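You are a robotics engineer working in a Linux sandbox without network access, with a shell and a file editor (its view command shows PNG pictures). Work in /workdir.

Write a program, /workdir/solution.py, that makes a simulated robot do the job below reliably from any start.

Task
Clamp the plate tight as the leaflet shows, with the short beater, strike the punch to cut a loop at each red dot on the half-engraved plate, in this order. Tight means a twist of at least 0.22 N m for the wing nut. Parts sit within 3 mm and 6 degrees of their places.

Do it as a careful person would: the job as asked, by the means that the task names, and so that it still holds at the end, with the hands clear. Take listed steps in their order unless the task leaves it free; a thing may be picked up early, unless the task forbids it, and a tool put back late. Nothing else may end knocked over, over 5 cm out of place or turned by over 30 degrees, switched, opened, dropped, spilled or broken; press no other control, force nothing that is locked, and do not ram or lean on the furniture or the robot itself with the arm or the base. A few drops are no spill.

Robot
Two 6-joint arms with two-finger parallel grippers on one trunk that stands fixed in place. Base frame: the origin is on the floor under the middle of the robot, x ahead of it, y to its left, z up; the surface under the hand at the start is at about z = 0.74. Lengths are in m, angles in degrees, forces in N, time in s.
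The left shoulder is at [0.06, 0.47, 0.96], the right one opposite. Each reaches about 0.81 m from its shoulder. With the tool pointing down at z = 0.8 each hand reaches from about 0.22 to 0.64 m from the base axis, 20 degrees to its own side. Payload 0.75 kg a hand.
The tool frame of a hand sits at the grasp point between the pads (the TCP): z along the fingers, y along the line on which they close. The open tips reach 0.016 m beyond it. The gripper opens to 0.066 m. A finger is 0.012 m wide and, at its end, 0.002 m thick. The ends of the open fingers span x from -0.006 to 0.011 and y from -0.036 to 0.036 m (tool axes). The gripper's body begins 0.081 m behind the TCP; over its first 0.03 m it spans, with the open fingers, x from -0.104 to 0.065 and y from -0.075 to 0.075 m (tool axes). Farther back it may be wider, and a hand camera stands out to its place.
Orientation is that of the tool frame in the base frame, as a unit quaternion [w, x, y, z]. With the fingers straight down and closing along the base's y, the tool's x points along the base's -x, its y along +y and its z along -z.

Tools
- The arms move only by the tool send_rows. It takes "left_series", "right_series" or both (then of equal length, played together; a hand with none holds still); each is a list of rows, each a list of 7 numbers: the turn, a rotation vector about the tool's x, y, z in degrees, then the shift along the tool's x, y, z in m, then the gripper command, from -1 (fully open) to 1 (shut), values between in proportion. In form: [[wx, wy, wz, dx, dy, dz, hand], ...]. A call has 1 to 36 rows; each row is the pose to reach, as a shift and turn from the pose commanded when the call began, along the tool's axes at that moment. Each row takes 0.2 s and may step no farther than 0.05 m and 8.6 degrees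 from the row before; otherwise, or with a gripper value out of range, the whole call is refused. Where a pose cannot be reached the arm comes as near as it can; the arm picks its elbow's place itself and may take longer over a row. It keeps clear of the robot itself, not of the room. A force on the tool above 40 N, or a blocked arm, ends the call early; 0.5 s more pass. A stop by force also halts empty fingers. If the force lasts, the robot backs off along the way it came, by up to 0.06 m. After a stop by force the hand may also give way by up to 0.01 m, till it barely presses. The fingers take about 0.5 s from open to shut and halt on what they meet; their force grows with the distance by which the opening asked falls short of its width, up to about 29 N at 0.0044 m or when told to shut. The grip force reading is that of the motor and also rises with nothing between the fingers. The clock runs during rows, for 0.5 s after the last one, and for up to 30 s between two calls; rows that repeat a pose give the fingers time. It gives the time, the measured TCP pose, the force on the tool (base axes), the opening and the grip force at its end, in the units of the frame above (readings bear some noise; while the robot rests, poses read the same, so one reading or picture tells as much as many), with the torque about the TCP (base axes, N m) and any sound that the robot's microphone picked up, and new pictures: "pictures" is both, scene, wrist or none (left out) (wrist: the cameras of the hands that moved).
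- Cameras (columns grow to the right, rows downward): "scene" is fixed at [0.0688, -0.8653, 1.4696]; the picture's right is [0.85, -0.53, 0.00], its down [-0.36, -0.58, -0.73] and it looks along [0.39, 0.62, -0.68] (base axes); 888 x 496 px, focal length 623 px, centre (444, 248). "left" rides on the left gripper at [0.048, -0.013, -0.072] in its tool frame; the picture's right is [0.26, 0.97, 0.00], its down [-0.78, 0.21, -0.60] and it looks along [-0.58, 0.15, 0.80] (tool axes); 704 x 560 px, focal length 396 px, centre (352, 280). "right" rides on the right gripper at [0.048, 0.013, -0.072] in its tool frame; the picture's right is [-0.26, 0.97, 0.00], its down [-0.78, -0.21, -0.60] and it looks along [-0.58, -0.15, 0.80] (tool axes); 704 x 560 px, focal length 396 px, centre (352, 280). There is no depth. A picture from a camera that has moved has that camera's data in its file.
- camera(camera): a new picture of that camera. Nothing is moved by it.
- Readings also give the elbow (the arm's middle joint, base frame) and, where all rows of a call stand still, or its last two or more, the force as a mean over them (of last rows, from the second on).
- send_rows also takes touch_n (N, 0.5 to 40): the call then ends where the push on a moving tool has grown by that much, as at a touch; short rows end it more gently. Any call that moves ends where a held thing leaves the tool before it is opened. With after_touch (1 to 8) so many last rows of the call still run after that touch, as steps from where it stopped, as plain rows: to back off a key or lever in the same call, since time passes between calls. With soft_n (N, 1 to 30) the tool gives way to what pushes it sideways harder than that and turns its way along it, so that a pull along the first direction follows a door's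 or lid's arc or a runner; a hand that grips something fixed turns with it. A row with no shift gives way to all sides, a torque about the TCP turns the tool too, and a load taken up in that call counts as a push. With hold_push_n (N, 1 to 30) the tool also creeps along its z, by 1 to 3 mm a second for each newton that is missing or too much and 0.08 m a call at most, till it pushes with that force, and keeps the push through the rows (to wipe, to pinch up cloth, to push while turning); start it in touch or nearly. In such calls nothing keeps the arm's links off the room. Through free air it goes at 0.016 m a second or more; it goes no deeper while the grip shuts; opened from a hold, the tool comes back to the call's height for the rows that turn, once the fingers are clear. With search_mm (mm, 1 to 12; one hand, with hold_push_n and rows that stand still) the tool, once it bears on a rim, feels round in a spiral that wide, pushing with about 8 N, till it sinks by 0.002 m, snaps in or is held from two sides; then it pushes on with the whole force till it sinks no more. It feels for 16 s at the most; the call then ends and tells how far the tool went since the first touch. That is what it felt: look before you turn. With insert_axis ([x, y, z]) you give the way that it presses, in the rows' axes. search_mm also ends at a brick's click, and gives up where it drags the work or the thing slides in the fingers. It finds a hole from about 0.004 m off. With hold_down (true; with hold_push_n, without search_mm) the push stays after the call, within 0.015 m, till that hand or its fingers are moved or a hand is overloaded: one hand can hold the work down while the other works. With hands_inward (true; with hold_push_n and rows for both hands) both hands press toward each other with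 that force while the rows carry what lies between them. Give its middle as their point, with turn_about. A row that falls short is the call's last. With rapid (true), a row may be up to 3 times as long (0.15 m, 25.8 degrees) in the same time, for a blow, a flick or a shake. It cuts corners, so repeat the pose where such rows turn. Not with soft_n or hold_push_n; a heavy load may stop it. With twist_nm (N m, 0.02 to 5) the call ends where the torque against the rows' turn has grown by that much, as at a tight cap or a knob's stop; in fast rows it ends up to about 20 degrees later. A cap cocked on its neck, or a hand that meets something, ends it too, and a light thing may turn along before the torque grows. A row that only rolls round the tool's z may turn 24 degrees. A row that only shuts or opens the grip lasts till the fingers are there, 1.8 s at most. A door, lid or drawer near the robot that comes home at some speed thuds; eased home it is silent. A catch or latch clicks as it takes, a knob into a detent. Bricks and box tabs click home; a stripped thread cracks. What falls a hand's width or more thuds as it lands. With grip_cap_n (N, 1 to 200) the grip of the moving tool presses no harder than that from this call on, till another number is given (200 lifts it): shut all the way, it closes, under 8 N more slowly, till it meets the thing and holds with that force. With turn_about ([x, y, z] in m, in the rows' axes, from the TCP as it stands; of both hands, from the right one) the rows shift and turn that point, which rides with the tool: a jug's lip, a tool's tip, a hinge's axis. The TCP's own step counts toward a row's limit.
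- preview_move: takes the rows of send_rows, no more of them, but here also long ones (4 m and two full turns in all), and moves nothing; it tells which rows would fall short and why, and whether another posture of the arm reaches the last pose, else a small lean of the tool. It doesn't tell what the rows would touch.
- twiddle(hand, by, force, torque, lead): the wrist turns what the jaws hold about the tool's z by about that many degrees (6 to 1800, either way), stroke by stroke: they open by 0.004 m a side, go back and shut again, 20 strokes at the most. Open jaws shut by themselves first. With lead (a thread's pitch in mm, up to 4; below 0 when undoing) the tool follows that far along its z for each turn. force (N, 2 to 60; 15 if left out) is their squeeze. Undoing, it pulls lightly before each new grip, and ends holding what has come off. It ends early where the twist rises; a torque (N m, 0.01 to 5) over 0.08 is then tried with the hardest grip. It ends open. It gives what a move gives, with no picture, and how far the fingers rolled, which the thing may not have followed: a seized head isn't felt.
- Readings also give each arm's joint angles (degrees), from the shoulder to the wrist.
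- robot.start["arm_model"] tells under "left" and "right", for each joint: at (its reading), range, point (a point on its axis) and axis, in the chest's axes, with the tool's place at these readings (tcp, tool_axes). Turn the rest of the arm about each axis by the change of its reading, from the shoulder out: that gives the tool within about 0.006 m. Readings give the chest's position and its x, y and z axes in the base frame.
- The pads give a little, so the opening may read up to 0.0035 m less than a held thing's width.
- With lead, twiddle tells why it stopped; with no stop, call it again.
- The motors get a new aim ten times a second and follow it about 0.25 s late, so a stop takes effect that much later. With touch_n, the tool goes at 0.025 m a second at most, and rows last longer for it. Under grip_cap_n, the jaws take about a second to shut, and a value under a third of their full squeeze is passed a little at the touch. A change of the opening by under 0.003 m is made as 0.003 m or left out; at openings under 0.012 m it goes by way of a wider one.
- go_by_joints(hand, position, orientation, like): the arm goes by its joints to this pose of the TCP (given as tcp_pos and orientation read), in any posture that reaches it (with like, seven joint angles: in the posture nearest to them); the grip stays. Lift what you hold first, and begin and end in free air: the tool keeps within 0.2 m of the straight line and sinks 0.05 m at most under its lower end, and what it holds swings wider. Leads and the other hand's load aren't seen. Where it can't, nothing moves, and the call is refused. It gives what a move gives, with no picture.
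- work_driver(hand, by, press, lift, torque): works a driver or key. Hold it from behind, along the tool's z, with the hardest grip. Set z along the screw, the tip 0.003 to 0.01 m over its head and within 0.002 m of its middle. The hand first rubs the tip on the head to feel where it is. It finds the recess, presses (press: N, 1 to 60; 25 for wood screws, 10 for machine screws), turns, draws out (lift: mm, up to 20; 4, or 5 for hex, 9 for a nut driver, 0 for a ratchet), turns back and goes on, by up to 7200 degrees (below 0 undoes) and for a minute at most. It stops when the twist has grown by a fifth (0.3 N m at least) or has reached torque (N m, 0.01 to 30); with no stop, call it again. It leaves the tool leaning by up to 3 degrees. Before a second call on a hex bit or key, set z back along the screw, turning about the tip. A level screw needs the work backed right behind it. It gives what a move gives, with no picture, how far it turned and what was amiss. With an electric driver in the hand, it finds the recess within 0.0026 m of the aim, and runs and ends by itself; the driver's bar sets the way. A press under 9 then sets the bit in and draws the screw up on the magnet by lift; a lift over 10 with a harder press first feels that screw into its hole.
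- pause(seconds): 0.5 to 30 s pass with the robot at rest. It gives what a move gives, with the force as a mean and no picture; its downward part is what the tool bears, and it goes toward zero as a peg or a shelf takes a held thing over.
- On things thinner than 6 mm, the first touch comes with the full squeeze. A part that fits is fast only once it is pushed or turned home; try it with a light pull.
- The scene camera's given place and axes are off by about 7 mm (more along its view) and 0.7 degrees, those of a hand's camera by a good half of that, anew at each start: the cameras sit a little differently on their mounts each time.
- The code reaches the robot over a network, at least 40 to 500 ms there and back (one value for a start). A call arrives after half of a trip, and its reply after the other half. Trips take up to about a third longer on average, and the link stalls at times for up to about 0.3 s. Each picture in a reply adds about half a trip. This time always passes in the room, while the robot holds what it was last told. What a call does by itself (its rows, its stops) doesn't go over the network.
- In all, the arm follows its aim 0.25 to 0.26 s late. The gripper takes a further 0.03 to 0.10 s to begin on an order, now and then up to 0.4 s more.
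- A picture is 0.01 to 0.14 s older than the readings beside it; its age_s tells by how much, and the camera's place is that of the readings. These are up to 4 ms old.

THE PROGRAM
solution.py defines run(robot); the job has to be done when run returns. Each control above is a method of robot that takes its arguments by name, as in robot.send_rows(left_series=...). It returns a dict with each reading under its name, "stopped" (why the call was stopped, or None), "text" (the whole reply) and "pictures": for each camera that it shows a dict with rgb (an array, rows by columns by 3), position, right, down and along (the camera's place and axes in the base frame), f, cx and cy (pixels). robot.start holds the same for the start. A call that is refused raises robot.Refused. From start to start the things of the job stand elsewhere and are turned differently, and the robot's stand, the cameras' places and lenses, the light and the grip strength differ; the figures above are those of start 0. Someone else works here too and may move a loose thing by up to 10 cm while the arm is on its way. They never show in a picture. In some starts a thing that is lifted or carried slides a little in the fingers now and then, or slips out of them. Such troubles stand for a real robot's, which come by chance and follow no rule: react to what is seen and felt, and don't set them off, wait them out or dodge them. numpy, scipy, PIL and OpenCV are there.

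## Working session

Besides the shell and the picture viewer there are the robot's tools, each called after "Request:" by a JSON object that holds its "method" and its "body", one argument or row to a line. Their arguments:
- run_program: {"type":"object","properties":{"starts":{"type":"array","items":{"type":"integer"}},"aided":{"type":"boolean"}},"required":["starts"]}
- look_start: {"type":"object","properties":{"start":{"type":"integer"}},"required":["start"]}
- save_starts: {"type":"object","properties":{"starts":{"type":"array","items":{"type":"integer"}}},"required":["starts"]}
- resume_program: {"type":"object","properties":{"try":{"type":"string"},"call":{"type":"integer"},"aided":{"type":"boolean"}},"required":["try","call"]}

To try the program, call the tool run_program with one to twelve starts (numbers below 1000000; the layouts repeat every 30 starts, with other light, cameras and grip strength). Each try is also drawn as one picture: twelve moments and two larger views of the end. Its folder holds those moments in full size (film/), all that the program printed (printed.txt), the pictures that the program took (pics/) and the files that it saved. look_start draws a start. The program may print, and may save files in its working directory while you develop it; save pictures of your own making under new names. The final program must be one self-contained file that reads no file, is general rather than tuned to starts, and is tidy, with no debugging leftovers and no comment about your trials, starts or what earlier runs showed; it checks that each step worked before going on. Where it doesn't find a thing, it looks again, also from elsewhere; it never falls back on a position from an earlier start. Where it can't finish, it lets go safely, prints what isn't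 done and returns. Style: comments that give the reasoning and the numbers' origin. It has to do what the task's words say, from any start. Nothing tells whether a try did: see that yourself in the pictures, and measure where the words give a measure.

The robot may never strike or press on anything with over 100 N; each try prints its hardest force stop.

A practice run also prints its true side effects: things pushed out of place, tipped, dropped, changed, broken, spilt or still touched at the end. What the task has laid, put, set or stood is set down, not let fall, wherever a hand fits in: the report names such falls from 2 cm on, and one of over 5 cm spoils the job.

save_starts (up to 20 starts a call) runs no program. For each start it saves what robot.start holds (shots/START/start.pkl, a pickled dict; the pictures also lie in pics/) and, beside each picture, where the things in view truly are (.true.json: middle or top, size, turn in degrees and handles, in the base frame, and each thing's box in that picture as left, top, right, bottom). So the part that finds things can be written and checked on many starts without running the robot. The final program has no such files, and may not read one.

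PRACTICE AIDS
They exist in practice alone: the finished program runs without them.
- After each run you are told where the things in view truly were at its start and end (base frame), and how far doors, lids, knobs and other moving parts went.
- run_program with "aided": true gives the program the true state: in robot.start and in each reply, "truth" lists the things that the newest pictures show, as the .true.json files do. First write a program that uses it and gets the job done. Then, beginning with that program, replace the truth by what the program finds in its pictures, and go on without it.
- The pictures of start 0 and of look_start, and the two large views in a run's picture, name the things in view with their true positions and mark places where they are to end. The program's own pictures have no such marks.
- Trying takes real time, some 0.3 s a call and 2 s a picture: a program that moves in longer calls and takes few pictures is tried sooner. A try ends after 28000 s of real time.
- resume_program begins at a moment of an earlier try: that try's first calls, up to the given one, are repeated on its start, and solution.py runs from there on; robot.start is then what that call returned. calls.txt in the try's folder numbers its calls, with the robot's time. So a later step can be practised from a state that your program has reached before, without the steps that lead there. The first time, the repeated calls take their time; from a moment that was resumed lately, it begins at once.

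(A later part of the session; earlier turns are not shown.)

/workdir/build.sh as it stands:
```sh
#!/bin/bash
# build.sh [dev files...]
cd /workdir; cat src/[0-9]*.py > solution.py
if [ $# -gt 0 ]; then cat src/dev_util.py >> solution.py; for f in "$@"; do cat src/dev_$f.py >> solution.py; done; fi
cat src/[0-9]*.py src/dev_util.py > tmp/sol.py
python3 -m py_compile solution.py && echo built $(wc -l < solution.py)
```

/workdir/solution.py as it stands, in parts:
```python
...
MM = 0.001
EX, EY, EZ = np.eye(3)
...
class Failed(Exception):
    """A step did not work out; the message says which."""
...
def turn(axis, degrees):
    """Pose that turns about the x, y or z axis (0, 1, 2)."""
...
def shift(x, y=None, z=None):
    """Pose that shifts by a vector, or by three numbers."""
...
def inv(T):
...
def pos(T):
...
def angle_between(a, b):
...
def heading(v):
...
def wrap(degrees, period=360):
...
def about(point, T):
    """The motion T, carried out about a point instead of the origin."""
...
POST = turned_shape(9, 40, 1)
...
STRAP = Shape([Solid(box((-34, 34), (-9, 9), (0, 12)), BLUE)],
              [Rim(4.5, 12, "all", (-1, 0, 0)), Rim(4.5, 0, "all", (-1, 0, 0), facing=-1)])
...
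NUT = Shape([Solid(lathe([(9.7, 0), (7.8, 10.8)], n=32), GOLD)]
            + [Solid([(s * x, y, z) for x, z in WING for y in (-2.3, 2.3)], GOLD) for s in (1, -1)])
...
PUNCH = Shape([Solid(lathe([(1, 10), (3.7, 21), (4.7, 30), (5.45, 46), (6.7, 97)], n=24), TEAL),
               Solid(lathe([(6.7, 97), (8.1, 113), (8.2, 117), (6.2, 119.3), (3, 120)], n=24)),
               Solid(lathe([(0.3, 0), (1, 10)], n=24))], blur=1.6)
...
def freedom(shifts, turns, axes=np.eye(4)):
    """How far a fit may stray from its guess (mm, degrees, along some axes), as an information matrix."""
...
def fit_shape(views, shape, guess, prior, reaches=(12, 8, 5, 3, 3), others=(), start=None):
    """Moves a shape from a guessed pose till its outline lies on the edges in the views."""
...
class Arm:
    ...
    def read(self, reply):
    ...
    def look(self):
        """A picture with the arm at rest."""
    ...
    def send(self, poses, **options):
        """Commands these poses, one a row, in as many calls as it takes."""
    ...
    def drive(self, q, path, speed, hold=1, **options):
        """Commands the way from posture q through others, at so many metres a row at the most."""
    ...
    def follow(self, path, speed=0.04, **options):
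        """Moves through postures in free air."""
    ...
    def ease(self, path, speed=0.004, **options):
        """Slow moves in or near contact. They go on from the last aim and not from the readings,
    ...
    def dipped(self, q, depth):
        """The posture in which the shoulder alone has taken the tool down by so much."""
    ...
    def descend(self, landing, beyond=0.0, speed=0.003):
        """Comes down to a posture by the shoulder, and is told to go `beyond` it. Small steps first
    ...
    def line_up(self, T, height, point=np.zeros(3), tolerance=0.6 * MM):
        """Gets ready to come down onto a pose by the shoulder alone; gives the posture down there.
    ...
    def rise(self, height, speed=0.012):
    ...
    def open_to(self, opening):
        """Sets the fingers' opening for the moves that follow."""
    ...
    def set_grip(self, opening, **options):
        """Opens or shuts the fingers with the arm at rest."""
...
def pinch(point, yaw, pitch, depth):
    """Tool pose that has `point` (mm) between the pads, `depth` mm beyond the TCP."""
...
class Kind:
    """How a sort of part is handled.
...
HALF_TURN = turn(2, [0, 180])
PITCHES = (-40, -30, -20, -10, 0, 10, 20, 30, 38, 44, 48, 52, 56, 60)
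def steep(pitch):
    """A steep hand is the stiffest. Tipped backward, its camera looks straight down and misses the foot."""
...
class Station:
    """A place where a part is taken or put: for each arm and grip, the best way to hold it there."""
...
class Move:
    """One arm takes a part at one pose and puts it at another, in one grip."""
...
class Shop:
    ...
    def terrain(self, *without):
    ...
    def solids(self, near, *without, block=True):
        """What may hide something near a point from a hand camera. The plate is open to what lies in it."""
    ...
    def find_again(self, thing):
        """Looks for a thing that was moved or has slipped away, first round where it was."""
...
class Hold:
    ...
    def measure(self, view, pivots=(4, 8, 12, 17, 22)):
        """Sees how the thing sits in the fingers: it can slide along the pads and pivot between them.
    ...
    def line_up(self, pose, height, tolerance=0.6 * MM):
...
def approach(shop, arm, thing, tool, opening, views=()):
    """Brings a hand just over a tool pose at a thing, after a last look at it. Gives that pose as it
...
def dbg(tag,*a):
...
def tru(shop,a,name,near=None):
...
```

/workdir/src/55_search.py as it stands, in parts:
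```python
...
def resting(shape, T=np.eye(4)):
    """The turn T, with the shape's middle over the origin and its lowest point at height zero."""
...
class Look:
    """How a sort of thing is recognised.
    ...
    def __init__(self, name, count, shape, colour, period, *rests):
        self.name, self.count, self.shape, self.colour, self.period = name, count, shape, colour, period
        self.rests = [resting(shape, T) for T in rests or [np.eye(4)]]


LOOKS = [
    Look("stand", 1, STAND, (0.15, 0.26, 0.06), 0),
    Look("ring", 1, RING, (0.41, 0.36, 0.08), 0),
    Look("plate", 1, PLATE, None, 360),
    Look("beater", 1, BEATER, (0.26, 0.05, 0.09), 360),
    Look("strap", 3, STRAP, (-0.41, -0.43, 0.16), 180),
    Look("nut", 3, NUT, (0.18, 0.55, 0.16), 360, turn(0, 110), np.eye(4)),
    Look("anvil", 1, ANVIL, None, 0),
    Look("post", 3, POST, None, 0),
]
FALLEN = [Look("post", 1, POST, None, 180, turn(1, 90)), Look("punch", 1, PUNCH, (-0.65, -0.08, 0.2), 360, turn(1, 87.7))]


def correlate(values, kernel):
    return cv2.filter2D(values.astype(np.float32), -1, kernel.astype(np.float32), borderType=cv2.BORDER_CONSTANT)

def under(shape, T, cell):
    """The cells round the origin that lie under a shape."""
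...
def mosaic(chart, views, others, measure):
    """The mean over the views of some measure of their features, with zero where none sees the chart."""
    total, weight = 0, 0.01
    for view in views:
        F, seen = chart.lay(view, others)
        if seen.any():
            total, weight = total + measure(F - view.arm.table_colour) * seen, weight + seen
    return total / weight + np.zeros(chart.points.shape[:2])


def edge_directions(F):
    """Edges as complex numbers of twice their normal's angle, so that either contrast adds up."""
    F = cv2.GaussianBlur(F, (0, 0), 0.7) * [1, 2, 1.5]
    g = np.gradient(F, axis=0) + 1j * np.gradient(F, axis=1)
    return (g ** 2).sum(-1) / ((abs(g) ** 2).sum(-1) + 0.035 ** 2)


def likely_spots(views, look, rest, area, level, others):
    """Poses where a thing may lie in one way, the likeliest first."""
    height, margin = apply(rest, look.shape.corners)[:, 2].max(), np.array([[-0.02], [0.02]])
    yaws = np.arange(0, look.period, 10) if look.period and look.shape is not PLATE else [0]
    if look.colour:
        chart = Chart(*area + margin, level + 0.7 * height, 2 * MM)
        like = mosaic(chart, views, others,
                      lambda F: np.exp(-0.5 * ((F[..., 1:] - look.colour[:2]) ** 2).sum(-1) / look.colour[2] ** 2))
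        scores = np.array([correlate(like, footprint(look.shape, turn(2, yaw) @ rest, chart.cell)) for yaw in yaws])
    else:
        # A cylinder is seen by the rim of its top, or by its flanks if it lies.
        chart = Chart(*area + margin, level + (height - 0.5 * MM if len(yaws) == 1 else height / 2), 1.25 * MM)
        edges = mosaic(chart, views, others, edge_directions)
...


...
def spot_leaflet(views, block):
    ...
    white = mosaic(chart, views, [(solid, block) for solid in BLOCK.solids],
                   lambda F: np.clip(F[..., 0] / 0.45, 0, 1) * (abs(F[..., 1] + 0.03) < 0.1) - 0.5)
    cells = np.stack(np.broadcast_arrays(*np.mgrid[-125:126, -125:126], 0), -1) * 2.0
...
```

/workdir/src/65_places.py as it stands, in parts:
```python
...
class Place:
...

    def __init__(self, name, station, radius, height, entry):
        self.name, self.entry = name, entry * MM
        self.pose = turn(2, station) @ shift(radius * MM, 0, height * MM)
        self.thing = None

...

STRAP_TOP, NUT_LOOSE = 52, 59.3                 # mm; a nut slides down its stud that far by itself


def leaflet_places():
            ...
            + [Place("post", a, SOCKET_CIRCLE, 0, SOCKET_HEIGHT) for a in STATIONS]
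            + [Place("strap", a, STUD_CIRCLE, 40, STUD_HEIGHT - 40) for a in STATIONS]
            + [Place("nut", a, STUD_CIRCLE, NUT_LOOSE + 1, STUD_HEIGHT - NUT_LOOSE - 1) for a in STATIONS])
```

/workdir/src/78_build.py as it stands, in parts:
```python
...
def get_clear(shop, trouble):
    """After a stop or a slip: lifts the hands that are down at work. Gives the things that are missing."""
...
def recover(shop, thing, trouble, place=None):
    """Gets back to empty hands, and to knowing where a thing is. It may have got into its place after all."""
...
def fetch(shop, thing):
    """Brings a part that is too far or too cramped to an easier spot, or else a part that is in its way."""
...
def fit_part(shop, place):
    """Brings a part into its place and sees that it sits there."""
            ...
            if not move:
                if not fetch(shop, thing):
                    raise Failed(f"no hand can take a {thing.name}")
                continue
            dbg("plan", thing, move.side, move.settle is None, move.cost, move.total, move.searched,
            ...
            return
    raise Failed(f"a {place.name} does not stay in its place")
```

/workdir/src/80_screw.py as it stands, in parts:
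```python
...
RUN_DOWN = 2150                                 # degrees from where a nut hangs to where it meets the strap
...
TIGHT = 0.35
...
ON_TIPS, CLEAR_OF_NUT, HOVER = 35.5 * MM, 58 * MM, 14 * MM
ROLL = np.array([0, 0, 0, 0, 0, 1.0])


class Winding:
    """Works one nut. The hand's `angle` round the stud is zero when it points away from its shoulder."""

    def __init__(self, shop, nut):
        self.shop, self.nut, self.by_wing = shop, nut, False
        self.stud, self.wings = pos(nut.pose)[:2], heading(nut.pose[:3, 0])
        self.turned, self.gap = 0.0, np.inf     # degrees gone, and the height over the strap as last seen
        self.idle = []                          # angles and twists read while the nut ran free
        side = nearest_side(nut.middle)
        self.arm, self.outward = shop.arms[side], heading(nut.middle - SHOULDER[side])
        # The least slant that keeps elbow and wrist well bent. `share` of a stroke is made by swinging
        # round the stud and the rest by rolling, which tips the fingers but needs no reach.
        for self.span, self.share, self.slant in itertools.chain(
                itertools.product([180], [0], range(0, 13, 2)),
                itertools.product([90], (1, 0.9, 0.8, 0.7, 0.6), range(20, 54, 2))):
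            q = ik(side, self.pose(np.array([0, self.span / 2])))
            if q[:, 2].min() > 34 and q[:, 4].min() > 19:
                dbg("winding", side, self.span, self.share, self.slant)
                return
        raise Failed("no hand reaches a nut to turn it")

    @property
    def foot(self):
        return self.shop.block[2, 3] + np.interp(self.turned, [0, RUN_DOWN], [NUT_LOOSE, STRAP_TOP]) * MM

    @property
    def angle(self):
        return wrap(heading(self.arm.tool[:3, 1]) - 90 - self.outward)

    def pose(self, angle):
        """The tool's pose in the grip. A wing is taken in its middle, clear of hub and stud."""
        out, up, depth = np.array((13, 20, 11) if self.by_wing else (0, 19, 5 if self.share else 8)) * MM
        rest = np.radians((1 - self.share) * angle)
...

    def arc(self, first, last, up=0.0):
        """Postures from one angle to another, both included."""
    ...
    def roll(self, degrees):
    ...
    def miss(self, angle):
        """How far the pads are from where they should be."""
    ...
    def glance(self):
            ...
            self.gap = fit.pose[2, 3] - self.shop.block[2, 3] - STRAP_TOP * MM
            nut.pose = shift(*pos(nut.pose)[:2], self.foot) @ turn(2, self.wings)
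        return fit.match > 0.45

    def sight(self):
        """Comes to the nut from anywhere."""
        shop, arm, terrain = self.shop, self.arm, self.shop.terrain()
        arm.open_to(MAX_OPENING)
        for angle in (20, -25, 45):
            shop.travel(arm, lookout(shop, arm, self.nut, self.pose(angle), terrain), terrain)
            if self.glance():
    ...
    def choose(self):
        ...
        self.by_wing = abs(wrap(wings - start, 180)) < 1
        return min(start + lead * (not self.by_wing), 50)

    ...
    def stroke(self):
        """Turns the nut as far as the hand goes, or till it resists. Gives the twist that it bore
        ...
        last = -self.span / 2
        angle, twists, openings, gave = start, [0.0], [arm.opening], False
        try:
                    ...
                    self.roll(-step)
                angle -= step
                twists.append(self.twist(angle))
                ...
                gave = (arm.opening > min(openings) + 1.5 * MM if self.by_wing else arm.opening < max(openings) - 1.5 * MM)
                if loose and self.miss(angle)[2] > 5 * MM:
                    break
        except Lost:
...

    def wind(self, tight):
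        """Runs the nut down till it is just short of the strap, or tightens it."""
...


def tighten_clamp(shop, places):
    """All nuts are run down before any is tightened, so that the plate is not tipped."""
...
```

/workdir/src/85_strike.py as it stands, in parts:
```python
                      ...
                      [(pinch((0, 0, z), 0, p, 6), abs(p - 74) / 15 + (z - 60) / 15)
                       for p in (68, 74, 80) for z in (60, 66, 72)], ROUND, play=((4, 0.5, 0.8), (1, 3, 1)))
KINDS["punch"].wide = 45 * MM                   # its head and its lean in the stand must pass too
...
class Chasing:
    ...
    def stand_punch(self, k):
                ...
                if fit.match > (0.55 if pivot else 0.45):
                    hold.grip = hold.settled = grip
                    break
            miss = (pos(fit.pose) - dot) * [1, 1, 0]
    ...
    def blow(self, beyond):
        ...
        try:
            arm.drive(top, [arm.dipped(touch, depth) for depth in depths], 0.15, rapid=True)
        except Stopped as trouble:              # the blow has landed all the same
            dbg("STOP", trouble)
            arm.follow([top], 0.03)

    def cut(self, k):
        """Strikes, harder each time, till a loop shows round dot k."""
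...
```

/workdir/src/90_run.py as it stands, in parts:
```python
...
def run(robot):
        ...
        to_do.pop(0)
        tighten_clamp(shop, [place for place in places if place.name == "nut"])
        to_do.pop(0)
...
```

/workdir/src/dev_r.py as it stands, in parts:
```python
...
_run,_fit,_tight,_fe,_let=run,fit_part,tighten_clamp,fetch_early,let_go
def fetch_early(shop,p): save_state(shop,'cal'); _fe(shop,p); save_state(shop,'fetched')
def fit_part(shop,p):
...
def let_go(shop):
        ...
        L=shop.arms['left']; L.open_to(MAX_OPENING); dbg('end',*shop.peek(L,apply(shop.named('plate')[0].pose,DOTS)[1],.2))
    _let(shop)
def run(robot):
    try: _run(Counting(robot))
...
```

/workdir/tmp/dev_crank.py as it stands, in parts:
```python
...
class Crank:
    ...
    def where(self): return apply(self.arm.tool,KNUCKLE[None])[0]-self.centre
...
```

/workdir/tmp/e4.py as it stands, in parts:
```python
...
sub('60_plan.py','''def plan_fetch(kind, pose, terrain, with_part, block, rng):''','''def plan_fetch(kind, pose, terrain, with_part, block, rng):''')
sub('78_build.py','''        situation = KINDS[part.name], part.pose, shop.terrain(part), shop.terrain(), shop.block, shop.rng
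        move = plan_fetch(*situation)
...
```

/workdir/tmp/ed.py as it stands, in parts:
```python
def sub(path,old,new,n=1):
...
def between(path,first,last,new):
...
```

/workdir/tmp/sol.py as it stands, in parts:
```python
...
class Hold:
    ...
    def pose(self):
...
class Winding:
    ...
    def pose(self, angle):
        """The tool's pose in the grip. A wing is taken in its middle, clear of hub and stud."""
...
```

```bash
cd /workdir/tmp; cat > e6.py <<'EOF'
from ed import *
# colour of burnt-out pixels
sub('55_search.py','''            total, weight = total + measure(F - view.arm.table_colour) * seen, weight + seen''',
'''            total, weight = total + measure(F, view.arm.table_colour) * seen, weight + seen''')
sub('55_search.py','''def edge_directions(F):
    """Edges as complex numbers of twice their normal's angle, so that either contrast adds up."""
    F = cv2.GaussianBlur(F, (0, 0), 0.7) * [1, 2, 1.5]''','''def edge_directions(F, table):
    """Edges as complex numbers of twice their normal's angle, so that either contrast adds up."""
    F = cv2.GaussianBlur(F - table, (0, 0), 0.7) * [1, 2, 1.5]''')
sub('55_search.py','''        like = mosaic(chart, views, others,
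                      lambda F: np.exp(-0.5 * ((F[..., 1:] - look.colour[:2]) ** 2).sum(-1) / look.colour[2] ** 2))
''','''        like = mosaic(chart, views, others, look.likeness)
''')
sub('55_search.py','''        self.rests = [resting(shape, T) for T in rests or [np.eye(4)]]

''','''        self.rests = [resting(shape, T) for T in rests or [np.eye(4)]]

    def likeness(self, F, table):
        """How well features agree with its colour. Where red or green is burnt out, redness or
        yellowness may be higher than they read."""
        off = (F - table)[..., 1:] - self.colour[:2]
        burnt = F @ np.array([[1, 1], [2 / 3, -1 / 3], [1 / 3, 1 / 3]]) > np.log(258)
        off = np.where(burnt & (off < 0), off * [0.2, 0.7], off)
        return np.exp(-0.5 * (off ** 2).sum(-1) / self.colour[2] ** 2)

''')
sub('55_search.py','''                   lambda F: np.clip(F[..., 0] / 0.45, 0, 1) * (abs(F[..., 1] + 0.03) < 0.1) - 0.5)''',
'''                   lambda F, table: np.clip((F - table)[..., 0] / 0.45, 0, 1) * (abs((F - table)[..., 1] + 0.03) < 0.1) - 0.5)''')
sub('55_search.py','''FALLEN = [Look("post", 1, POST, None, 180, turn(1, 90)), Look("punch", 1, PUNCH, (-0.65, -0.08, 0.2), 360, turn(1, 87.7))]''',
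'''FALLEN = [
    Look("post", 1, POST, None, 180, turn(1, 90)),
    Look("nut", 1, NUT, (0.18, 0.55, 0.16), 360, turn(0, 99)),     # on its hub alone
    Look("punch", 1, PUNCH, (-0.65, -0.08, 0.2), 360, turn(1, 87.7)),
]''')
sub('78_build.py','''                if not fetch(shop, thing):
                    raise Failed(f"no hand can take a {thing.name}")
                continue''','''                if not fetch(shop, thing):
                    shop.find_again(thing)      # it may not lie quite as it seemed
                continue''')
sub('78_build.py','''does not stay in its place")''','''could not be brought into its place")''')
# strike
sub('85_strike.py','''        try:
            arm.drive(top, [arm.dipped(touch, depth) for depth in depths], 0.15, rapid=True)
        except Stopped as trouble:              # the blow has landed all the same
            dbg("STOP", trouble)
            arm.follow([top], 0.03)
''','''        with contextlib.suppress(Stopped):      # the blow has landed all the same
            arm.drive(top, [arm.dipped(touch, depth) for depth in depths], 0.15, rapid=True)
        if arm.reply["stopped"]: dbg("STOP", arm.reply["stopped"])
        arm.follow([top], 0.03)
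''')
sub('85_strike.py','''                    hold.grip = hold.settled = grip
''','''                    if pivot:
                        hold.grip = hold.settled = grip
''')
sub('85_strike.py','play=((4, 0.5, 0.8), (1, 3, 1)))','play=((4, 0.5, 0.8), (1, 1.5, 1)))')
# straps
sub('65_places.py','''    def __init__(self, name, station, radius, height, entry):
        self.name, self.entry = name, entry * MM
        self.pose = turn(2, station) @ shift(radius * MM, 0, height * MM)
''','''    def __init__(self, name, station, radius, height, entry, skew=0):
        self.name, self.entry = name, entry * MM
        self.pose = turn(2, station) @ shift(radius * MM, 0, height * MM) @ turn(2, skew)
''')
sub('65_places.py','''a nut slides down its stud that far by itself
''','''a nut slides down its stud that far by itself
STRAP_SKEW = 2                                  # degrees; tightening drags a strap about that far back
''')
sub('65_places.py','''STUD_HEIGHT - 40) for''','''STUD_HEIGHT - 40, STRAP_SKEW) for''')
# screw
sub('80_screw.py','''    def __init__(self, shop, nut):
        self.shop, self.nut, self.by_wing = shop, nut, False
''','''    def __init__(self, shop, nut, under):
        """`under`: the place of the strap that the nut bears on."""
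        self.shop, self.nut, self.under, self.by_wing = shop, nut, under, False
''')
sub('80_screw.py','''        self.idle = []                          # angles and twists read while the nut ran free
''','''        self.idle = []                          # angles and twists read while the nut ran free
        self.wanted, self.fixes = TIGHT - 0.05, 0
''')
sub('80_screw.py','''        out, up, depth = np.array((13, 20, 11) if self.by_wing else (0, 19, 5 if self.share else 8)) * MM''',
'''        out, up, depth = np.array((13, 20, 11) if self.by_wing else (0, 21.5, 5) if self.share else (0, 19, 8)) * MM''')
sub('80_screw.py','''            nut.pose = shift(*pos(nut.pose)[:2], self.foot) @ turn(2, self.wings)
        return fit.match > 0.45
''','''            nut.pose = shift(*pos(nut.pose)[:2], self.foot) @ turn(2, self.wings)
            strap = self.under.thing
            below = fit_shape([view], STRAP, shift(*self.stud - pos(strap.pose)[:2], 0) @ strap.pose,
                              freedom([1.5] * 3, [0.5, 0.5, 6]), (18, 11, 7, 4, 3, 3), self.shop.solids(nut.middle, strap))
            dbg("strap", strap, below, wrap(heading((inv(self.shop.block @ self.under.pose) @ below.pose)[:3, 0]), 180) + STRAP_SKEW, np.degrees(np.sqrt(inv(below.information)[5, 5])) if below.match else 0)
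            if below.match > 0.5:
                strap.pose = strap.pose @ turn(2, heading((inv(strap.pose) @ below.pose)[:3, 0]))
        return fit.match > 0.45
''')
sub('80_screw.py','''        return min(start + lead * (not self.by_wing), 50)''','''        return min(start + lead * (not self.by_wing), 45)''')
between('80_screw.py','''        angle, twists, openings, gave = start''','''                angle -= step''','''        angle, up, twists, openings, gave = start, 0.0, [0.0], [arm.opening], False
        try:
            while angle > last and max(twists) < TIGHT and not gave:
                # Till it has caught the thread, the nut is kept down so that it stays on its stud.
                loose, late = self.turned < 200, self.turned + start - angle > RUN_DOWN - 30
                # Once it bears, the twist grows by 0.01 N m a degree, and the strap creeps as long as that lasts.
                step = (8 if max(twists) > TIGHT / 2 else 15) if late else 16 if loose or self.share else 31
                step = min(step, angle - last)
                if self.share:
                    # A hand that sagged as it swings would come to bear on the strap.
                    up = -3 * MM if loose else np.clip(up - 0.6 * self.miss(angle)[2], -2 * MM, 6 * MM)
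                    arm.ease(self.arc(angle, angle - step, up)[1:], 0.02)
                else:
                    self.roll(-step)
''')
sub('80_screw.py','''                if loose and self.miss(angle)[2] > 5 * MM:
''','''                if self.miss(angle)[2] * (1 if loose else -1) > 5.5 * MM:
''')
between('80_screw.py','''    def wind(self, tight):''',None,'''    def mind_strap(self, skew, play):
        """Straightens the strap if it lies more than `play` degrees off that skew; tells whether it had to."""
        if abs(skew_of(self.shop, self.under) + STRAP_SKEW - skew) < play + 0.3 * self.fixes:
            return False
        self.fixes += 1
        self.arm.rise(0.03)
        straighten(self.shop, self.under)
        self.sight()
        return True

    def wind(self, tight):
        """Runs the nut down till it is just short of the strap, or tightens it."""
        self.sight()
        for _ in range(60):
            if not tight and self.turned > RUN_DOWN - 200:
                return self.arm.rise(0.03)
            try:
                self.mind_strap(STRAP_SKEW, 2.3 if tight and self.turned < RUN_DOWN - 50 else 10)
                twist = self.stroke()
                if twist > self.wanted:
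                    self.arm.rise(0.03)
                    self.sight()
                    # Seen from close by, a nut looks up to 2.5 mm higher than it is.
                    if self.turned > RUN_DOWN - 300 and self.gap < 4 * MM and not self.mind_strap(0, 4.5):
                        return
                elif twist:
                    # A grip that gives way early is tried anew; weak fingers may get no further than this.
                    self.wanted = max(self.wanted - 0.025, 0.22)
            except (Lost, Stopped) as trouble:
                if isinstance(trouble, Moved) and trouble.thing is self.nut:
                    raise
                self.arm.open_to(CLEAR_OF_NUT)
                get_clear(self.shop, trouble)
                self.sight()
        raise Failed("a nut does not get tight")


def tighten_clamp(shop, places):
    """All nuts are run down before any is tightened, so that the plate is not tipped."""
    straps, nuts = ([place for place in places if place.name == name] for name in ("strap", "nut"))
    windings = {place: Winding(shop, place.thing, under) for place, under in zip(nuts, straps)}
    steps = [(place, False) for place in nuts[::-1]] + [(place, True) for place in nuts]
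    for attempt in range(len(steps) + 3):
        place, tight = steps[0]
        try:
            windings[place].wind(tight)
            steps.pop(0)
        except Moved as trouble:                # it has come off its stud
            recover(shop, place.thing, trouble)
            place.thing.placed = False
            fit_part(shop, place)
            windings[place] = Winding(shop, place.thing, windings[place].under)
        if not steps:
            return
    raise Failed("a nut keeps coming off its stud")
''')
sub('80_screw.py','''ROLL = np.array([0, 0, 0, 0, 0, 1.0])

''','''ROLL = np.array([0, 0, 0, 0, 0, 1.0])
STRAP_END = Kind("strap", STRAP, 0, 18, [(pinch((-28, 0, 8), 0, p, 11), steep(p)) for p in PITCHES], HALF_TURN)


def skew_of(shop, place):
    return wrap(heading((inv(shop.block @ place.pose) @ place.thing.pose)[:3, 0]), 180)


def straighten(shop, place):
    """Turns a strap back that has swung round its stud: the fingers shut on one of its ends,
    square to how it should lie, and give it time to follow if the nut bears on it."""
    strap, kind = place.thing, STRAP_END

    def back():
        return about(pos(strap.pose), turn(2, -np.clip(skew_of(shop, place), -10, 10)))

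    square = back()
    station = Station(kind, square @ strap.pose, shop.terrain(strap), (kind.width, kind.wide))
    move = Move(kind, station, station)
    dbg("straighten", move.side, move.cost, skew_of(shop, place) + STRAP_SKEW, angle_between((move.start @ move.grip)[:3, 2], -EZ))
    arm = shop.arms[move.side]
    tool = approach(shop, arm, strap, inv(square) @ move.start @ move.grip, kind.wide) if np.isfinite(move.cost) else None
    if tool is not None:
        arm.descend(arm.line_up(back() @ tool, 7 * MM))
        arm.set_grip(0)
        dbg("squeeze", arm.opening, skew_of(shop, place) + STRAP_SKEW, tru(shop, arm, 'strap', strap.middle))
        arm.send([arm.command] * 30)
        dbg("squeezed", arm.opening, arm.look(), tru(shop, arm, 'strap', strap.middle))
        arm.set_grip(kind.wide)
        arm.rise(0.04)

''')
sub('90_run.py','''tighten_clamp(shop, [place for place in places if place.name == "nut"])''','''tighten_clamp(shop, places)''')
EOF
python3 e6.py; cd ..; cat >> src/dev_r.py <<'EOF'
EOF
./build.sh r; python3 tmp/lint.py solution.py | head -20
```

```text
built 3050
unused masses gravity_torque
unused spots runs_across
unused steer stir
unused k genexpr
unused like likely_spots
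unused edges likely_spots
unused worth clearest
unused near judged
unused beside table_colour
unused judge plan_rake
unused low plan_rake
unused high plan_rake
unused spread plan_rake
unused y judge
unused z judge
unused without standing
unused side sweep
unused goal fit_part
unused name genexpr
unused striking plan_strikes
```

```bash
cd /workdir; python3 - <<'EOF'
s=open('src/dev_r.py').read()
s=s.replace("    _let(shop)\n","""        if EXPERIMENT and 'truth' in L.reply and len(WINDINGS)==3:
            dbg('straps',tru(shop,L,'strap'))
            for w in WINDINGS[:2]:
                w.sight(); dbg('before',tru(shop,w.arm,'strap',w.nut.middle))
                w.under.pose=w.under.pose@turn(2,skew_of(shop,w.under)+5); straighten(shop,w.under); w.sight(); dbg('after',w.stroke()); w.arm.rise(.03); w.sight()
    _let(shop)
""")
s=s.replace("def fetch_early(","""EXPERIMENT=True; WINDINGS=[]; _wi=Winding.__init__
def _w(s,*a): _wi(s,*a); WINDINGS.append(s)
Winding.__init__=_w
def fetch_early(""",1)
open('src/dev_r.py','w').write(s)
EOF
./build.sh r
```

```text
built 3058
```

Request:
{"method": "run_program", "body": {
  "starts": [123,133,136,138,139,140,141,142,143,145,146,148],
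  "aided": true
}}

```text
start 123: the program ran to its end; ended at 3034 s after 1644 calls; force stops 0; side effects: none; picture: runs/071_start123/film.png
truly, at the start (base frame, m): round anvil middle [0.435, 0.3, 0.749], turned -37.0 degrees; leather ring middle [0.567, 0.141, 0.749], turned 84.0 degrees; half-engraved plate middle [0.373, 0.155, 0.754], turned -179.0 degrees; heel post middle [0.495, -0.354, 0.76], turned 177.0 degrees; clamp strap middle [0.621, -0.314, 0.746], turned -20.0 degrees; heel post middle [0.454, -0.556, 0.76], turned -47.0 degrees; clamp strap middle [0.345, -0.325, 0.746], turned -19.0 degrees; heel post middle [0.556, -0.345, 0.76], turned 172.0 degrees; clamp strap middle [0.332, -0.219, 0.746], turned 50.0 degrees; wing nut middle [0.723, -0.477, 0.747], turned 119.0 degrees; wing nut middle [0.569, -0.605, 0.747], turned 134.0 degrees; wing nut middle [0.684, -0.164, 0.747], turned -104.0 degrees; short beater middle [0.496, -0.446, 0.762], turned 3.0 degrees; teal punch middle [0.552, 0.286, 0.806], turned -107.0 degrees; punch stand middle [0.554, 0.288, 0.761], turned -107.0 degrees
truly, at the end (base frame, m): leather ring middle [0.506, -0.11, 0.779], turned 109.0 degrees; half-engraved plate middle [0.507, -0.11, 0.796], turned -91.0 degrees; heel post middle [0.437, 0.007, 0.79], turned 5.0 degrees; clamp strap middle [0.614, -0.111, 0.816], turned 2.0 degrees; heel post middle [0.64, -0.11, 0.79], turned -94.0 degrees; clamp strap middle [0.451, -0.017, 0.816], turned -57.0 degrees; heel post middle [0.437, -0.227, 0.79], turned 2.0 degrees; clamp strap middle [0.451, -0.204, 0.816], turned 61.0 degrees; wing nut middle [0.451, -0.204, 0.835], turned 19.0 degrees; wing nut middle [0.451, -0.016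, 0.835], turned 21.0 degrees; wing nut middle [0.613, -0.11, 0.835], turned 44.0 degrees; short beater middle [0.496, -0.447, 0.762], turned 3.0 degrees; teal punch middle [0.556, 0.283, 0.805], turned -110.0 degrees; punch stand middle [0.553, 0.289, 0.761], turned -107.0 degrees
done

start 133: the program ran to its end; ended at 2667 s after 1501 calls; force stops 0; side effects: none; picture: runs/071_start133/film.png
truly, at the start (base frame, m): round anvil middle [0.313, 0.175, 0.749], turned -50.0 degrees; leather ring middle [0.566, 0.311, 0.749], turned -117.0 degrees; half-engraved plate middle [0.351, 0.322, 0.754], turned -91.0 degrees; heel post middle [0.555, -0.118, 0.76], turned 40.0 degrees; clamp strap middle [0.412, -0.156, 0.746], turned 111.0 degrees; heel post middle [0.317, -0.271, 0.76], turned -46.0 degrees; clamp strap middle [0.49, -0.245, 0.746], turned -152.0 degrees; heel post middle [0.288, -0.151, 0.76], turned -42.0 degrees; clamp strap middle [0.579, -0.2, 0.746], turned -166.0 degrees; wing nut middle [0.318, -0.095, 0.747], turned -37.0 degrees; wing nut middle [0.631, -0.044, 0.747], turned 136.0 degrees; wing nut middle [0.416, -0.281, 0.747], turned -3.0 degrees; short beater middle [0.652, -0.424, 0.762], turned 50.0 degrees
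truly, at the end (base frame, m): half-engraved plate middle [0.457, 0.04, 0.796], turned -87.0 degrees; clamp strap middle [0.563, 0.039, 0.816], turned 3.0 degrees; wing nut middle [0.563, 0.04, 0.835], turned 57.0 degrees; short beater middle [0.639, -0.437, 0.762], turned 52.0 degrees; teal punch middle [0.551, 0.467, 0.806], turned -50.0 degrees; punch stand middle [0.552, 0.469, 0.761], turned -52.0 degrees
giving up: the blows cut no loop
not done: cut the loops and put the tools back

start 136: the program ran to its end; ended at 2893 s after 1548 calls; force stops 0; side effects: none; picture: runs/071_start136/film.png
truly, at the start (base frame, m): round anvil middle [0.371, 0.39, 0.749], turned 174.0 degrees; leather ring middle [0.623, 0.205, 0.749], turned -98.0 degrees; half-engraved plate middle [0.411, 0.251, 0.754], turned -94.0 degrees; heel post middle [0.403, -0.368, 0.76], turned -153.0 degrees; clamp strap middle [0.328, -0.203, 0.746], turned 63.0 degrees; heel post middle [0.544, -0.303, 0.76], turned -145.0 degrees; clamp strap middle [0.68, -0.453, 0.746], turned 30.0 degrees; heel post middle [0.491, -0.26, 0.76], turned 122.0 degrees; clamp strap middle [0.558, -0.244, 0.746], turned 16.0 degrees; wing nut middle [0.409, -0.273, 0.747], turned -95.0 degrees; wing nut middle [0.345, -0.314, 0.747], turned 66.0 degrees; wing nut middle [0.649, -0.228, 0.747], turned -144.0 degrees; short beater middle [0.456, -0.495, 0.762], turned -38.0 degrees
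truly, at the end (base frame, m): half-engraved plate middle [0.505, -0.061, 0.796], turned -91.0 degrees; heel post middle [0.438, 0.057, 0.79], turned -78.0 degrees; clamp strap middle [0.452, 0.034, 0.816], turned -59.0 degrees; heel post middle [0.641, -0.06, 0.79], turned 150.0 degrees; clamp strap middle [0.451, -0.153, 0.816], turned 60.0 degrees; heel post middle [0.437, -0.177, 0.79], turned 23.0 degrees; clamp strap middle [0.612, -0.06, 0.816], turned 3.0 degrees; wing nut middle [0.451, 0.034, 0.835], turned 17.0 degrees; wing nut middle [0.613, -0.06, 0.835], turned 117.0 degrees; wing nut middle [0.451, -0.154, 0.835], turned 99.0 degrees; short beater middle [0.452, -0.494, 0.762], turned -39.0 degrees; teal punch middle [0.621, 0.345, 0.805], turned -138.0 degrees; punch stand middle [0.617, 0.35, 0.761], turned -114.0 degrees
trouble: the anvil is not where it was
giving up: the blows cut no loop
not done: cut the loops and put the tools back

start 138: the program ran to its end; ended at 2970 s after 1444 calls; force stops 0; side effects: none; picture: runs/071_start138/film.png
truly, at the start (base frame, m): round anvil middle [0.488, 0.444, 0.749], turned -14.0 degrees; leather ring middle [0.54, 0.255, 0.749], turned -90.0 degrees; half-engraved plate middle [0.367, 0.21, 0.754], turned -179.0 degrees; heel post middle [0.539, -0.147, 0.76], turned -60.0 degrees; clamp strap middle [0.482, -0.228, 0.746], turned -1.0 degrees; heel post middle [0.541, -0.307, 0.76], turned 177.0 degrees; clamp strap middle [0.324, -0.377, 0.746], turned 84.0 degrees; heel post middle [0.374, -0.214, 0.76], turned 73.0 degrees; clamp strap middle [0.325, -0.245, 0.746], turned -95.0 degrees; wing nut middle [0.703, -0.265, 0.747], turned -23.0 degrees; wing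 nut middle [0.303, -0.169, 0.747], turned -47.0 degrees; wing nut middle [0.569, -0.21, 0.747], turned 167.0 degrees; short beater middle [0.452, -0.448, 0.762], turned 93.0 degrees; leaflet middle [0.758, 0.006, 0.873], turned -83.0 degrees; teal punch middle [0.671, 0.289, 0.806], turned -99.0 degrees
truly, at the end (base frame, m): leather ring middle [0.455, -0.01, 0.779], turned -105.0 degrees; half-engraved plate middle [0.455, -0.009, 0.796], turned -90.0 degrees; heel post middle [0.387, -0.127, 0.79], turned -14.0 degrees; clamp strap middle [0.4, 0.084, 0.816], turned -59.0 degrees; heel post middle [0.387, 0.107, 0.79], turned -150.0 degrees; clamp strap middle [0.402, -0.103, 0.816], turned -121.0 degrees; heel post middle [0.59, -0.01, 0.79], turned -30.0 degrees; clamp strap middle [0.562, -0.011, 0.816], turned -177.0 degrees; wing nut middle [0.563, -0.01, 0.835], turned 113.0 degrees; wing nut middle [0.401, 0.084, 0.835], turned 20.0 degrees; wing nut middle [0.401, -0.104, 0.835], turned 75.0 degrees; short beater middle [0.453, -0.449, 0.762], turned 93.0 degrees
done

start 139: the program ran to its end; ended at 2971 s after 1786 calls; force stops 0; side effects: none; picture: runs/071_start139/film.png
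truly, at the start (base frame, m): leather ring middle [0.601, 0.198, 0.749], turned -87.0 degrees; half-engraved plate middle [0.402, 0.264, 0.754], turned 87.0 degrees; heel post middle [0.325, -0.223, 0.76], turned 94.0 degrees; clamp strap middle [0.457, -0.264, 0.746], turned -24.0 degrees; heel post middle [0.562, -0.288, 0.76], turned -138.0 degrees; clamp strap middle [0.378, -0.262, 0.746], turned 93.0 degrees; heel post middle [0.528, -0.349, 0.76], turned 96.0 degrees; clamp strap middle [0.33, -0.36, 0.746], turned -80.0 degrees; wing nut middle [0.636, -0.33, 0.747], turned -98.0 degrees; wing nut middle [0.456, -0.405, 0.747], turned -55.0 degrees; wing nut middle [0.62, -0.22, 0.747], turned -40.0 degrees; short beater middle [0.434, -0.531, 0.762], turned 31.0 degrees; teal punch middle [0.599, 0.343, 0.806], turned -113.0 degrees; punch stand middle [0.601, 0.345, 0.761], turned -113.0 degrees
truly, at the end (base frame, m): leather ring middle [0.506, -0.06, 0.779], turned -81.0 degrees; half-engraved plate middle [0.507, -0.061, 0.796], turned -89.0 degrees; heel post middle [0.438, 0.057, 0.79], turned 130.0 degrees; clamp strap middle [0.45, 0.033, 0.816], turned -53.0 degrees; heel post middle [0.64, -0.06, 0.79], turned 145.0 degrees; clamp strap middle [0.613, -0.061, 0.816], turned 167.0 degrees; wing nut middle [0.613, -0.06, 0.835], turned 28.0 degrees; wing nut middle [0.451, 0.034, 0.835], turned 133.0 degrees; short beater middle [0.434, -0.531, 0.762], turned 31.0 degrees; teal punch middle [0.599, 0.343, 0.806], turned -113.0 degrees; punch stand middle [0.601, 0.345, 0.761], turned -113.0 degrees
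giving up: a nut does not get tight
not done: tighten the wing nuts; cut the loops and put the tools back

start 140: the program crashed; ended at 1772 s after 1083 calls; force stops 0; side effects: none; picture: runs/071_start140/film.png
truly, at the start (base frame, m): round anvil middle [0.495, 0.36, 0.749], turned 94.0 degrees; leather ring middle [0.622, 0.108, 0.749], turned -6.0 degrees; half-engraved plate middle [0.362, 0.151, 0.754], turned -165.0 degrees; heel post middle [0.636, -0.189, 0.76], turned 47.0 degrees; clamp strap middle [0.377, -0.626, 0.746], turned -49.0 degrees; heel post middle [0.625, -0.382, 0.76], turned -15.0 degrees; clamp strap middle [0.521, -0.402, 0.746], turned -119.0 degrees; heel post middle [0.361, -0.333, 0.76], turned -31.0 degrees; clamp strap middle [0.29, -0.402, 0.746], turned 75.0 degrees; wing nut middle [0.714, -0.429, 0.747], turned -72.0 degrees; wing nut middle [0.605, -0.252, 0.747], turned -38.0 degrees; wing nut middle [0.304, -0.298, 0.747], turned -149.0 degrees; short beater middle [0.415, -0.537, 0.762], turned 3.0 degrees; teal punch middle [0.636, 0.247, 0.806], turned -91.0 degrees; punch stand middle [0.637, 0.25, 0.761], turned -91.0 degrees
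truly, at the end (base frame, m): leather ring middle [0.456, -0.11, 0.779], turned -7.0 degrees; half-engraved plate middle [0.457, -0.109, 0.796], turned -91.0 degrees; heel post middle [0.388, -0.227, 0.79], turned 119.0 degrees; clamp strap middle [0.402, -0.016, 0.816], turned -57.0 degrees; heel post middle [0.388, 0.007, 0.79], turned 101.0 degrees; clamp strap middle [0.563, -0.111, 0.816], turned -175.0 degrees; heel post middle [0.59, -0.11, 0.79], turned 29.0 degrees; clamp strap middle [0.401, -0.203, 0.816], turned -118.0 degrees; wing nut middle [0.401, -0.204, 0.835], turned 142.0 degrees; wing nut middle [0.563, -0.11, 0.835], turned 101.0 degrees; wing nut middle [0.401, -0.016, 0.835], turned 79.0 degrees; short beater middle [0.409, -0.537, 0.762], turned 3.0 degrees; leaflet middle [0.813, -0.155, 0.873], turned -90.0 degrees; teal punch middle [0.642, 0.251, 0.805], turned -85.0 degrees; punch stand middle [0.636, 0.25, 0.761], turned -91.0 degrees
trouble: stopped in row 31 (right hand): the held thing left the tool; the commanded pose is now the measured one
Traceback (most recent call last):
  File "solution.py", line 3057, in run
    try: _run(Counting(robot))
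         ~~~~^^^^^^^^^^^^^^^^^
  File "solution.py", line 2923, in run
    let_go(shop)
    ~~~~~~^^^^^^
  File "solution.py", line 3054, in let_go
    w.under.pose=w.under.pose@turn(2,skew_of(shop,w.under)+5); straighten(shop,w.under); w.sight(); dbg('after',w.stroke()); w.arm.rise(.03); w.sight()
                                                                                                                ~~~~~~~~^^
  File "solution.py", line 2461, in stroke
    arm.relax()
    ~~~~~~~~~^^
  File "solution.py", line 789, in relax
    self.send(self.rows(self.command_q, command_q))
    ~~~~~~~~~^^^^^^^^^^^^^^^^^^^^^^^^^^^^^^^^^^^^^^
  File "solution.py", line 720, in send
    self.call(self.robot.send_rows, **{self.side + "_series": rows.tolist()}, **options)
    ~~~~~~~~~^^^^^^^^^^^^^^^^^^^^^^^^^^^^^^^^^^^^^^^^^^^^^^^^^^^^^^^^^^^^^^^^^^^^^^^^^^^
  File "solution.py", line 698, in call
    raise (Lost if "left the tool" in self.reply["stopped"] else Stopped)(self.reply["stopped"])
<run_path>.Lost: stopped in row 1 (right hand): the held thing left the tool; the commanded pose is now the measured one

start 141: the program ran to its end; ended at 3107 s after 1839 calls; force stops 0; side effects: none; picture: runs/071_start141/film.png
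truly, at the start (base frame, m): round anvil middle [0.492, 0.383, 0.749], turned 80.0 degrees; leather ring middle [0.615, 0.183, 0.749], turned -90.0 degrees; half-engraved plate middle [0.405, 0.227, 0.754], turned -178.0 degrees; heel post middle [0.392, -0.212, 0.76], turned 90.0 degrees; clamp strap middle [0.634, -0.203, 0.746], turned 23.0 degrees; heel post middle [0.637, -0.257, 0.76], turned 101.0 degrees; heel post middle [0.691, -0.321, 0.76], turned -134.0 degrees; clamp strap middle [0.62, -0.362, 0.746], turned 38.0 degrees; wing nut middle [0.583, -0.297, 0.747], turned -9.0 degrees; wing nut middle [0.743, -0.334, 0.747], turned -100.0 degrees; wing nut middle [0.329, -0.318, 0.747], turned 31.0 degrees; short beater middle [0.471, -0.403, 0.762], turned 106.0 degrees
truly, at the end (base frame, m): leather ring middle [0.506, -0.06, 0.779], turned -80.0 degrees; half-engraved plate middle [0.507, -0.061, 0.796], turned -88.0 degrees; heel post middle [0.64, -0.06, 0.79], turned 134.0 degrees; clamp strap middle [0.614, -0.061, 0.816], turned -4.0 degrees; heel post middle [0.438, 0.057, 0.79], turned 53.0 degrees; clamp strap middle [0.451, 0.033, 0.816], turned 127.0 degrees; heel post middle [0.438, -0.176, 0.79], turned -37.0 degrees; clamp strap middle [0.452, -0.153, 0.816], turned 63.0 degrees; wing nut middle [0.451, -0.154, 0.835], turned -141.0 degrees; wing nut middle [0.613, -0.06, 0.835], turned -2.0 degrees; wing nut middle [0.451, 0.034, 0.835], turned 132.0 degrees; short beater middle [0.471, -0.403, 0.762], turned 106.0 degrees
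trouble: the strap is not in the hand
trouble: stopped in row 5 (right hand): the held thing left the tool; the commanded pose is now the measured one
trouble: stopped in row 5 (left hand): the held thing left the tool; the commanded pose is now the measured one
giving up: a nut does not get tight
not done: tighten the wing nuts; cut the loops and put the tools back

start 142: the program ran to its end; ended at 2438 s after 1343 calls; force stops 1, the hardest at 40 N; side effects: none; picture: runs/071_start142/film.png
truly, at the start (base frame, m): round anvil middle [0.476, 0.495, 0.749], turned 166.0 degrees; leather ring middle [0.569, 0.307, 0.749], turned -15.0 degrees; half-engraved plate middle [0.342, 0.326, 0.754], turned -168.0 degrees; heel post middle [0.34, -0.151, 0.76], turned 11.0 degrees; clamp strap middle [0.274, -0.067, 0.746], turned -144.0 degrees; heel post middle [0.598, -0.228, 0.76], turned -141.0 degrees; clamp strap middle [0.411, -0.229, 0.746], turned 174.0 degrees; heel post middle [0.427, -0.121, 0.76], turned -41.0 degrees; clamp strap middle [0.304, -0.344, 0.746], turned 105.0 degrees; wing nut middle [0.305, -0.226, 0.747], turned 4.0 degrees; wing nut middle [0.542, -0.26, 0.747], turned -64.0 degrees; wing nut middle [0.556, -0.104, 0.747], turned -13.0 degrees; short beater middle [0.557, -0.433, 0.762], turned 74.0 degrees
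truly, at the end (base frame, m): leather ring middle [0.455, 0.039, 0.779], turned -38.0 degrees; half-engraved plate middle [0.455, 0.04, 0.796], turned -90.0 degrees; heel post middle [0.59, 0.039, 0.79], turned 60.0 degrees; heel post middle [0.387, -0.077, 0.79], turned -94.0 degrees; clamp strap middle [0.563, 0.039, 0.816], turned 180.0 degrees; wing nut middle [0.563, 0.04, 0.835], turned 30.0 degrees; short beater middle [0.551, -0.447, 0.762], turned 75.0 degrees; teal punch middle [0.614, 0.455, 0.805], turned -90.0 degrees; punch stand middle [0.609, 0.459, 0.761], turned -79.0 degrees
trouble: the anvil is not where it was
giving up: the blows cut no loop
not done: cut the loops and put the tools back

start 143: the program ran to its end; ended at 952 s after 446 calls; force stops 0; side effects: none; picture: runs/071_start143/film.png
truly, at the start (base frame, m): round anvil middle [0.383, 0.42, 0.749], turned -1.0 degrees; leather ring middle [0.576, 0.287, 0.749], turned -87.0 degrees; half-engraved plate middle [0.378, 0.272, 0.754], turned -172.0 degrees; heel post middle [0.472, -0.21, 0.76], turned 13.0 degrees; clamp strap middle [0.544, -0.166, 0.746], turned -90.0 degrees; heel post middle [0.621, -0.263, 0.76], turned 17.0 degrees; clamp strap middle [0.625, -0.17, 0.746], turned 83.0 degrees; clamp strap middle [0.412, -0.257, 0.746], turned -40.0 degrees; wing nut middle [0.41, -0.152, 0.747], turned -86.0 degrees; wing nut middle [0.683, -0.151, 0.747], turned 76.0 degrees; wing nut middle [0.52, -0.307, 0.747], turned -133.0 degrees; short beater middle [0.65, -0.437, 0.762], turned 175.0 degrees; teal punch middle [0.529, 0.442, 0.806], turned -118.0 degrees
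truly, at the end (base frame, m): leather ring middle [0.505, 0.041, 0.779], turned -116.0 degrees; half-engraved plate middle [0.504, 0.041, 0.796], turned -89.0 degrees; heel post middle [0.438, 0.157, 0.79], turned -84.0 degrees; clamp strap middle [0.544, -0.166, 0.746], turned -90.0 degrees; heel post middle [0.438, -0.077, 0.79], turned 41.0 degrees; clamp strap middle [0.625, -0.17, 0.746], turned 83.0 degrees; heel post middle [0.64, 0.04, 0.79], turned 105.0 degrees; clamp strap middle [0.336, 0.004, 0.749], turned -81.0 degrees; wing nut middle [0.41, -0.152, 0.747], turned -86.0 degrees; wing nut middle [0.656, -0.182, 0.747], turned 82.0 degrees; wing nut middle [0.52, -0.307, 0.747], turned -133.0 degrees; short beater middle [0.65, -0.437, 0.762], turned 175.0 degrees; teal punch middle [0.529, 0.442, 0.806], turned -118.0 degrees; punch stand middle [0.531, 0.443, 0.761], turned -118.0 degrees
trouble: stopped in row 5 (left hand): the held thing left the tool; the commanded pose is now the measured one
trouble: stopped in row 6 (left hand): the held thing left the tool; the commanded pose is now the measured one
giving up: a strap was not found
not done: put the clamp together; tighten the wing nuts; cut the loops and put the tools back

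start 145: the program ran to its end; ended at 2520 s after 1486 calls; force stops 0; side effects: none; picture: runs/071_start145/film.png
truly, at the start (base frame, m): round anvil middle [0.457, 0.417, 0.749], turned -73.0 degrees; leather ring middle [0.553, 0.24, 0.749], turned -110.0 degrees; half-engraved plate middle [0.338, 0.249, 0.754], turned -90.0 degrees; heel post middle [0.465, -0.369, 0.76], turned 93.0 degrees; clamp strap middle [0.648, -0.319, 0.746], turned -1.0 degrees; heel post middle [0.266, -0.474, 0.76], turned 22.0 degrees; clamp strap middle [0.504, -0.29, 0.746], turned 149.0 degrees; heel post middle [0.634, -0.48, 0.76], turned -117.0 degrees; clamp strap middle [0.272, -0.371, 0.746], turned -62.0 degrees; wing nut middle [0.369, -0.307, 0.747], turned -84.0 degrees; wing nut middle [0.333, -0.171, 0.747], turned 159.0 degrees; wing nut middle [0.607, -0.159, 0.747], turned -28.0 degrees; short beater middle [0.45, -0.425, 0.762], turned 0.0 degrees
truly, at the end (base frame, m): leather ring middle [0.456, -0.011, 0.779], turned -163.0 degrees; half-engraved plate middle [0.455, -0.01, 0.796], turned -91.0 degrees; heel post middle [0.59, -0.01, 0.79], turned 179.0 degrees; clamp strap middle [0.401, -0.103, 0.816], turned 62.0 degrees; heel post middle [0.388, -0.127, 0.79], turned -35.0 degrees; clamp strap middle [0.563, -0.011, 0.816], turned -177.0 degrees; heel post middle [0.388, 0.107, 0.79], turned -149.0 degrees; clamp strap middle [0.401, 0.084, 0.816], turned 123.0 degrees; wing nut middle [0.401, 0.084, 0.835], turned 65.0 degrees; wing nut middle [0.401, -0.104, 0.835], turned 153.0 degrees; wing nut middle [0.563, -0.01, 0.835], turned 110.0 degrees; short beater middle [0.447, -0.425, 0.762], turned 0.0 degrees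; teal punch middle [0.6, 0.403, 0.806], turned -96.0 degrees; punch stand middle [0.598, 0.402, 0.761], turned -89.0 degrees
trouble: the ring is not in the hand
done

start 146: the program ran to its end; ended at 2876 s after 1679 calls; force stops 1, the hardest at 40 N; side effects: none; picture: runs/071_start146/film.png
truly, at the start (base frame, m): round anvil middle [0.422, 0.453, 0.749], turned 86.0 degrees; leather ring middle [0.606, 0.258, 0.749], turned -86.0 degrees; half-engraved plate middle [0.402, 0.26, 0.754], turned 11.0 degrees; heel post middle [0.419, -0.132, 0.76], turned 154.0 degrees; clamp strap middle [0.498, -0.184, 0.746], turned -134.0 degrees; heel post middle [0.651, -0.228, 0.76], turned 49.0 degrees; clamp strap middle [0.508, -0.342, 0.746], turned 137.0 degrees; heel post middle [0.644, -0.085, 0.76], turned -64.0 degrees; clamp strap middle [0.68, -0.286, 0.746], turned -172.0 degrees; wing nut middle [0.365, -0.139, 0.747], turned 74.0 degrees; wing nut middle [0.755, -0.262, 0.747], turned 65.0 degrees; wing nut middle [0.32, -0.03, 0.747], turned -70.0 degrees; short beater middle [0.563, -0.441, 0.762], turned 12.0 degrees
truly, at the end (base frame, m): leather ring middle [0.504, 0.039, 0.779], turned -111.0 degrees; half-engraved plate middle [0.506, 0.04, 0.796], turned -90.0 degrees; clamp strap middle [0.45, 0.134, 0.816], turned 121.0 degrees; heel post middle [0.438, 0.157, 0.79], turned 99.0 degrees; heel post middle [0.438, -0.077, 0.79], turned -22.0 degrees; clamp strap middle [0.451, -0.053, 0.816], turned -119.0 degrees; wing nut middle [0.451, -0.054, 0.835], turned 82.0 degrees; wing nut middle [0.451, 0.134, 0.835], turned 52.0 degrees; short beater middle [0.541, -0.447, 0.762], turned 12.0 degrees
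trouble: the fingers do not get round the nut
trouble: the fingers do not get round the nut
trouble: the nut is not in the hand
giving up: the blows cut no loop
not done: cut the loops and put the tools back

start 148: the program ran to its end; ended at 3363 s after 1783 calls; force stops 0; side effects: none; picture: runs/071_start148/film.png
truly, at the start (base frame, m): round anvil middle [0.348, 0.469, 0.749], turned -159.0 degrees; leather ring middle [0.534, 0.27, 0.749], turned -93.0 degrees; half-engraved plate middle [0.349, 0.258, 0.754], turned -95.0 degrees; heel post middle [0.586, -0.188, 0.76], turned -96.0 degrees; clamp strap middle [0.295, -0.225, 0.746], turned -168.0 degrees; heel post middle [0.405, -0.204, 0.76], turned 120.0 degrees; clamp strap middle [0.465, -0.223, 0.746], turned -108.0 degrees; heel post middle [0.341, -0.291, 0.76], turned 85.0 degrees; clamp strap middle [0.426, -0.334, 0.746], turned -107.0 degrees; wing nut middle [0.514, -0.359, 0.747], turned 12.0 degrees; wing nut middle [0.614, -0.126, 0.747], turned -23.0 degrees; wing nut middle [0.656, -0.261, 0.747], turned 127.0 degrees; short beater middle [0.494, -0.478, 0.762], turned -169.0 degrees
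truly, at the end (base frame, m): half-engraved plate middle [0.459, -0.009, 0.796], turned -94.0 degrees; clamp strap middle [0.401, -0.103, 0.816], turned 58.0 degrees; clamp strap middle [0.562, -0.011, 0.816], turned 4.0 degrees; wing nut middle [0.563, -0.01, 0.835], turned 46.0 degrees; wing nut middle [0.401, -0.103, 0.835], turned 86.0 degrees; short beater middle [0.514, -0.477, 0.762], turned -168.0 degrees
giving up: the punch does not come to stand on its dot
not done: cut the loops and put the tools back
```

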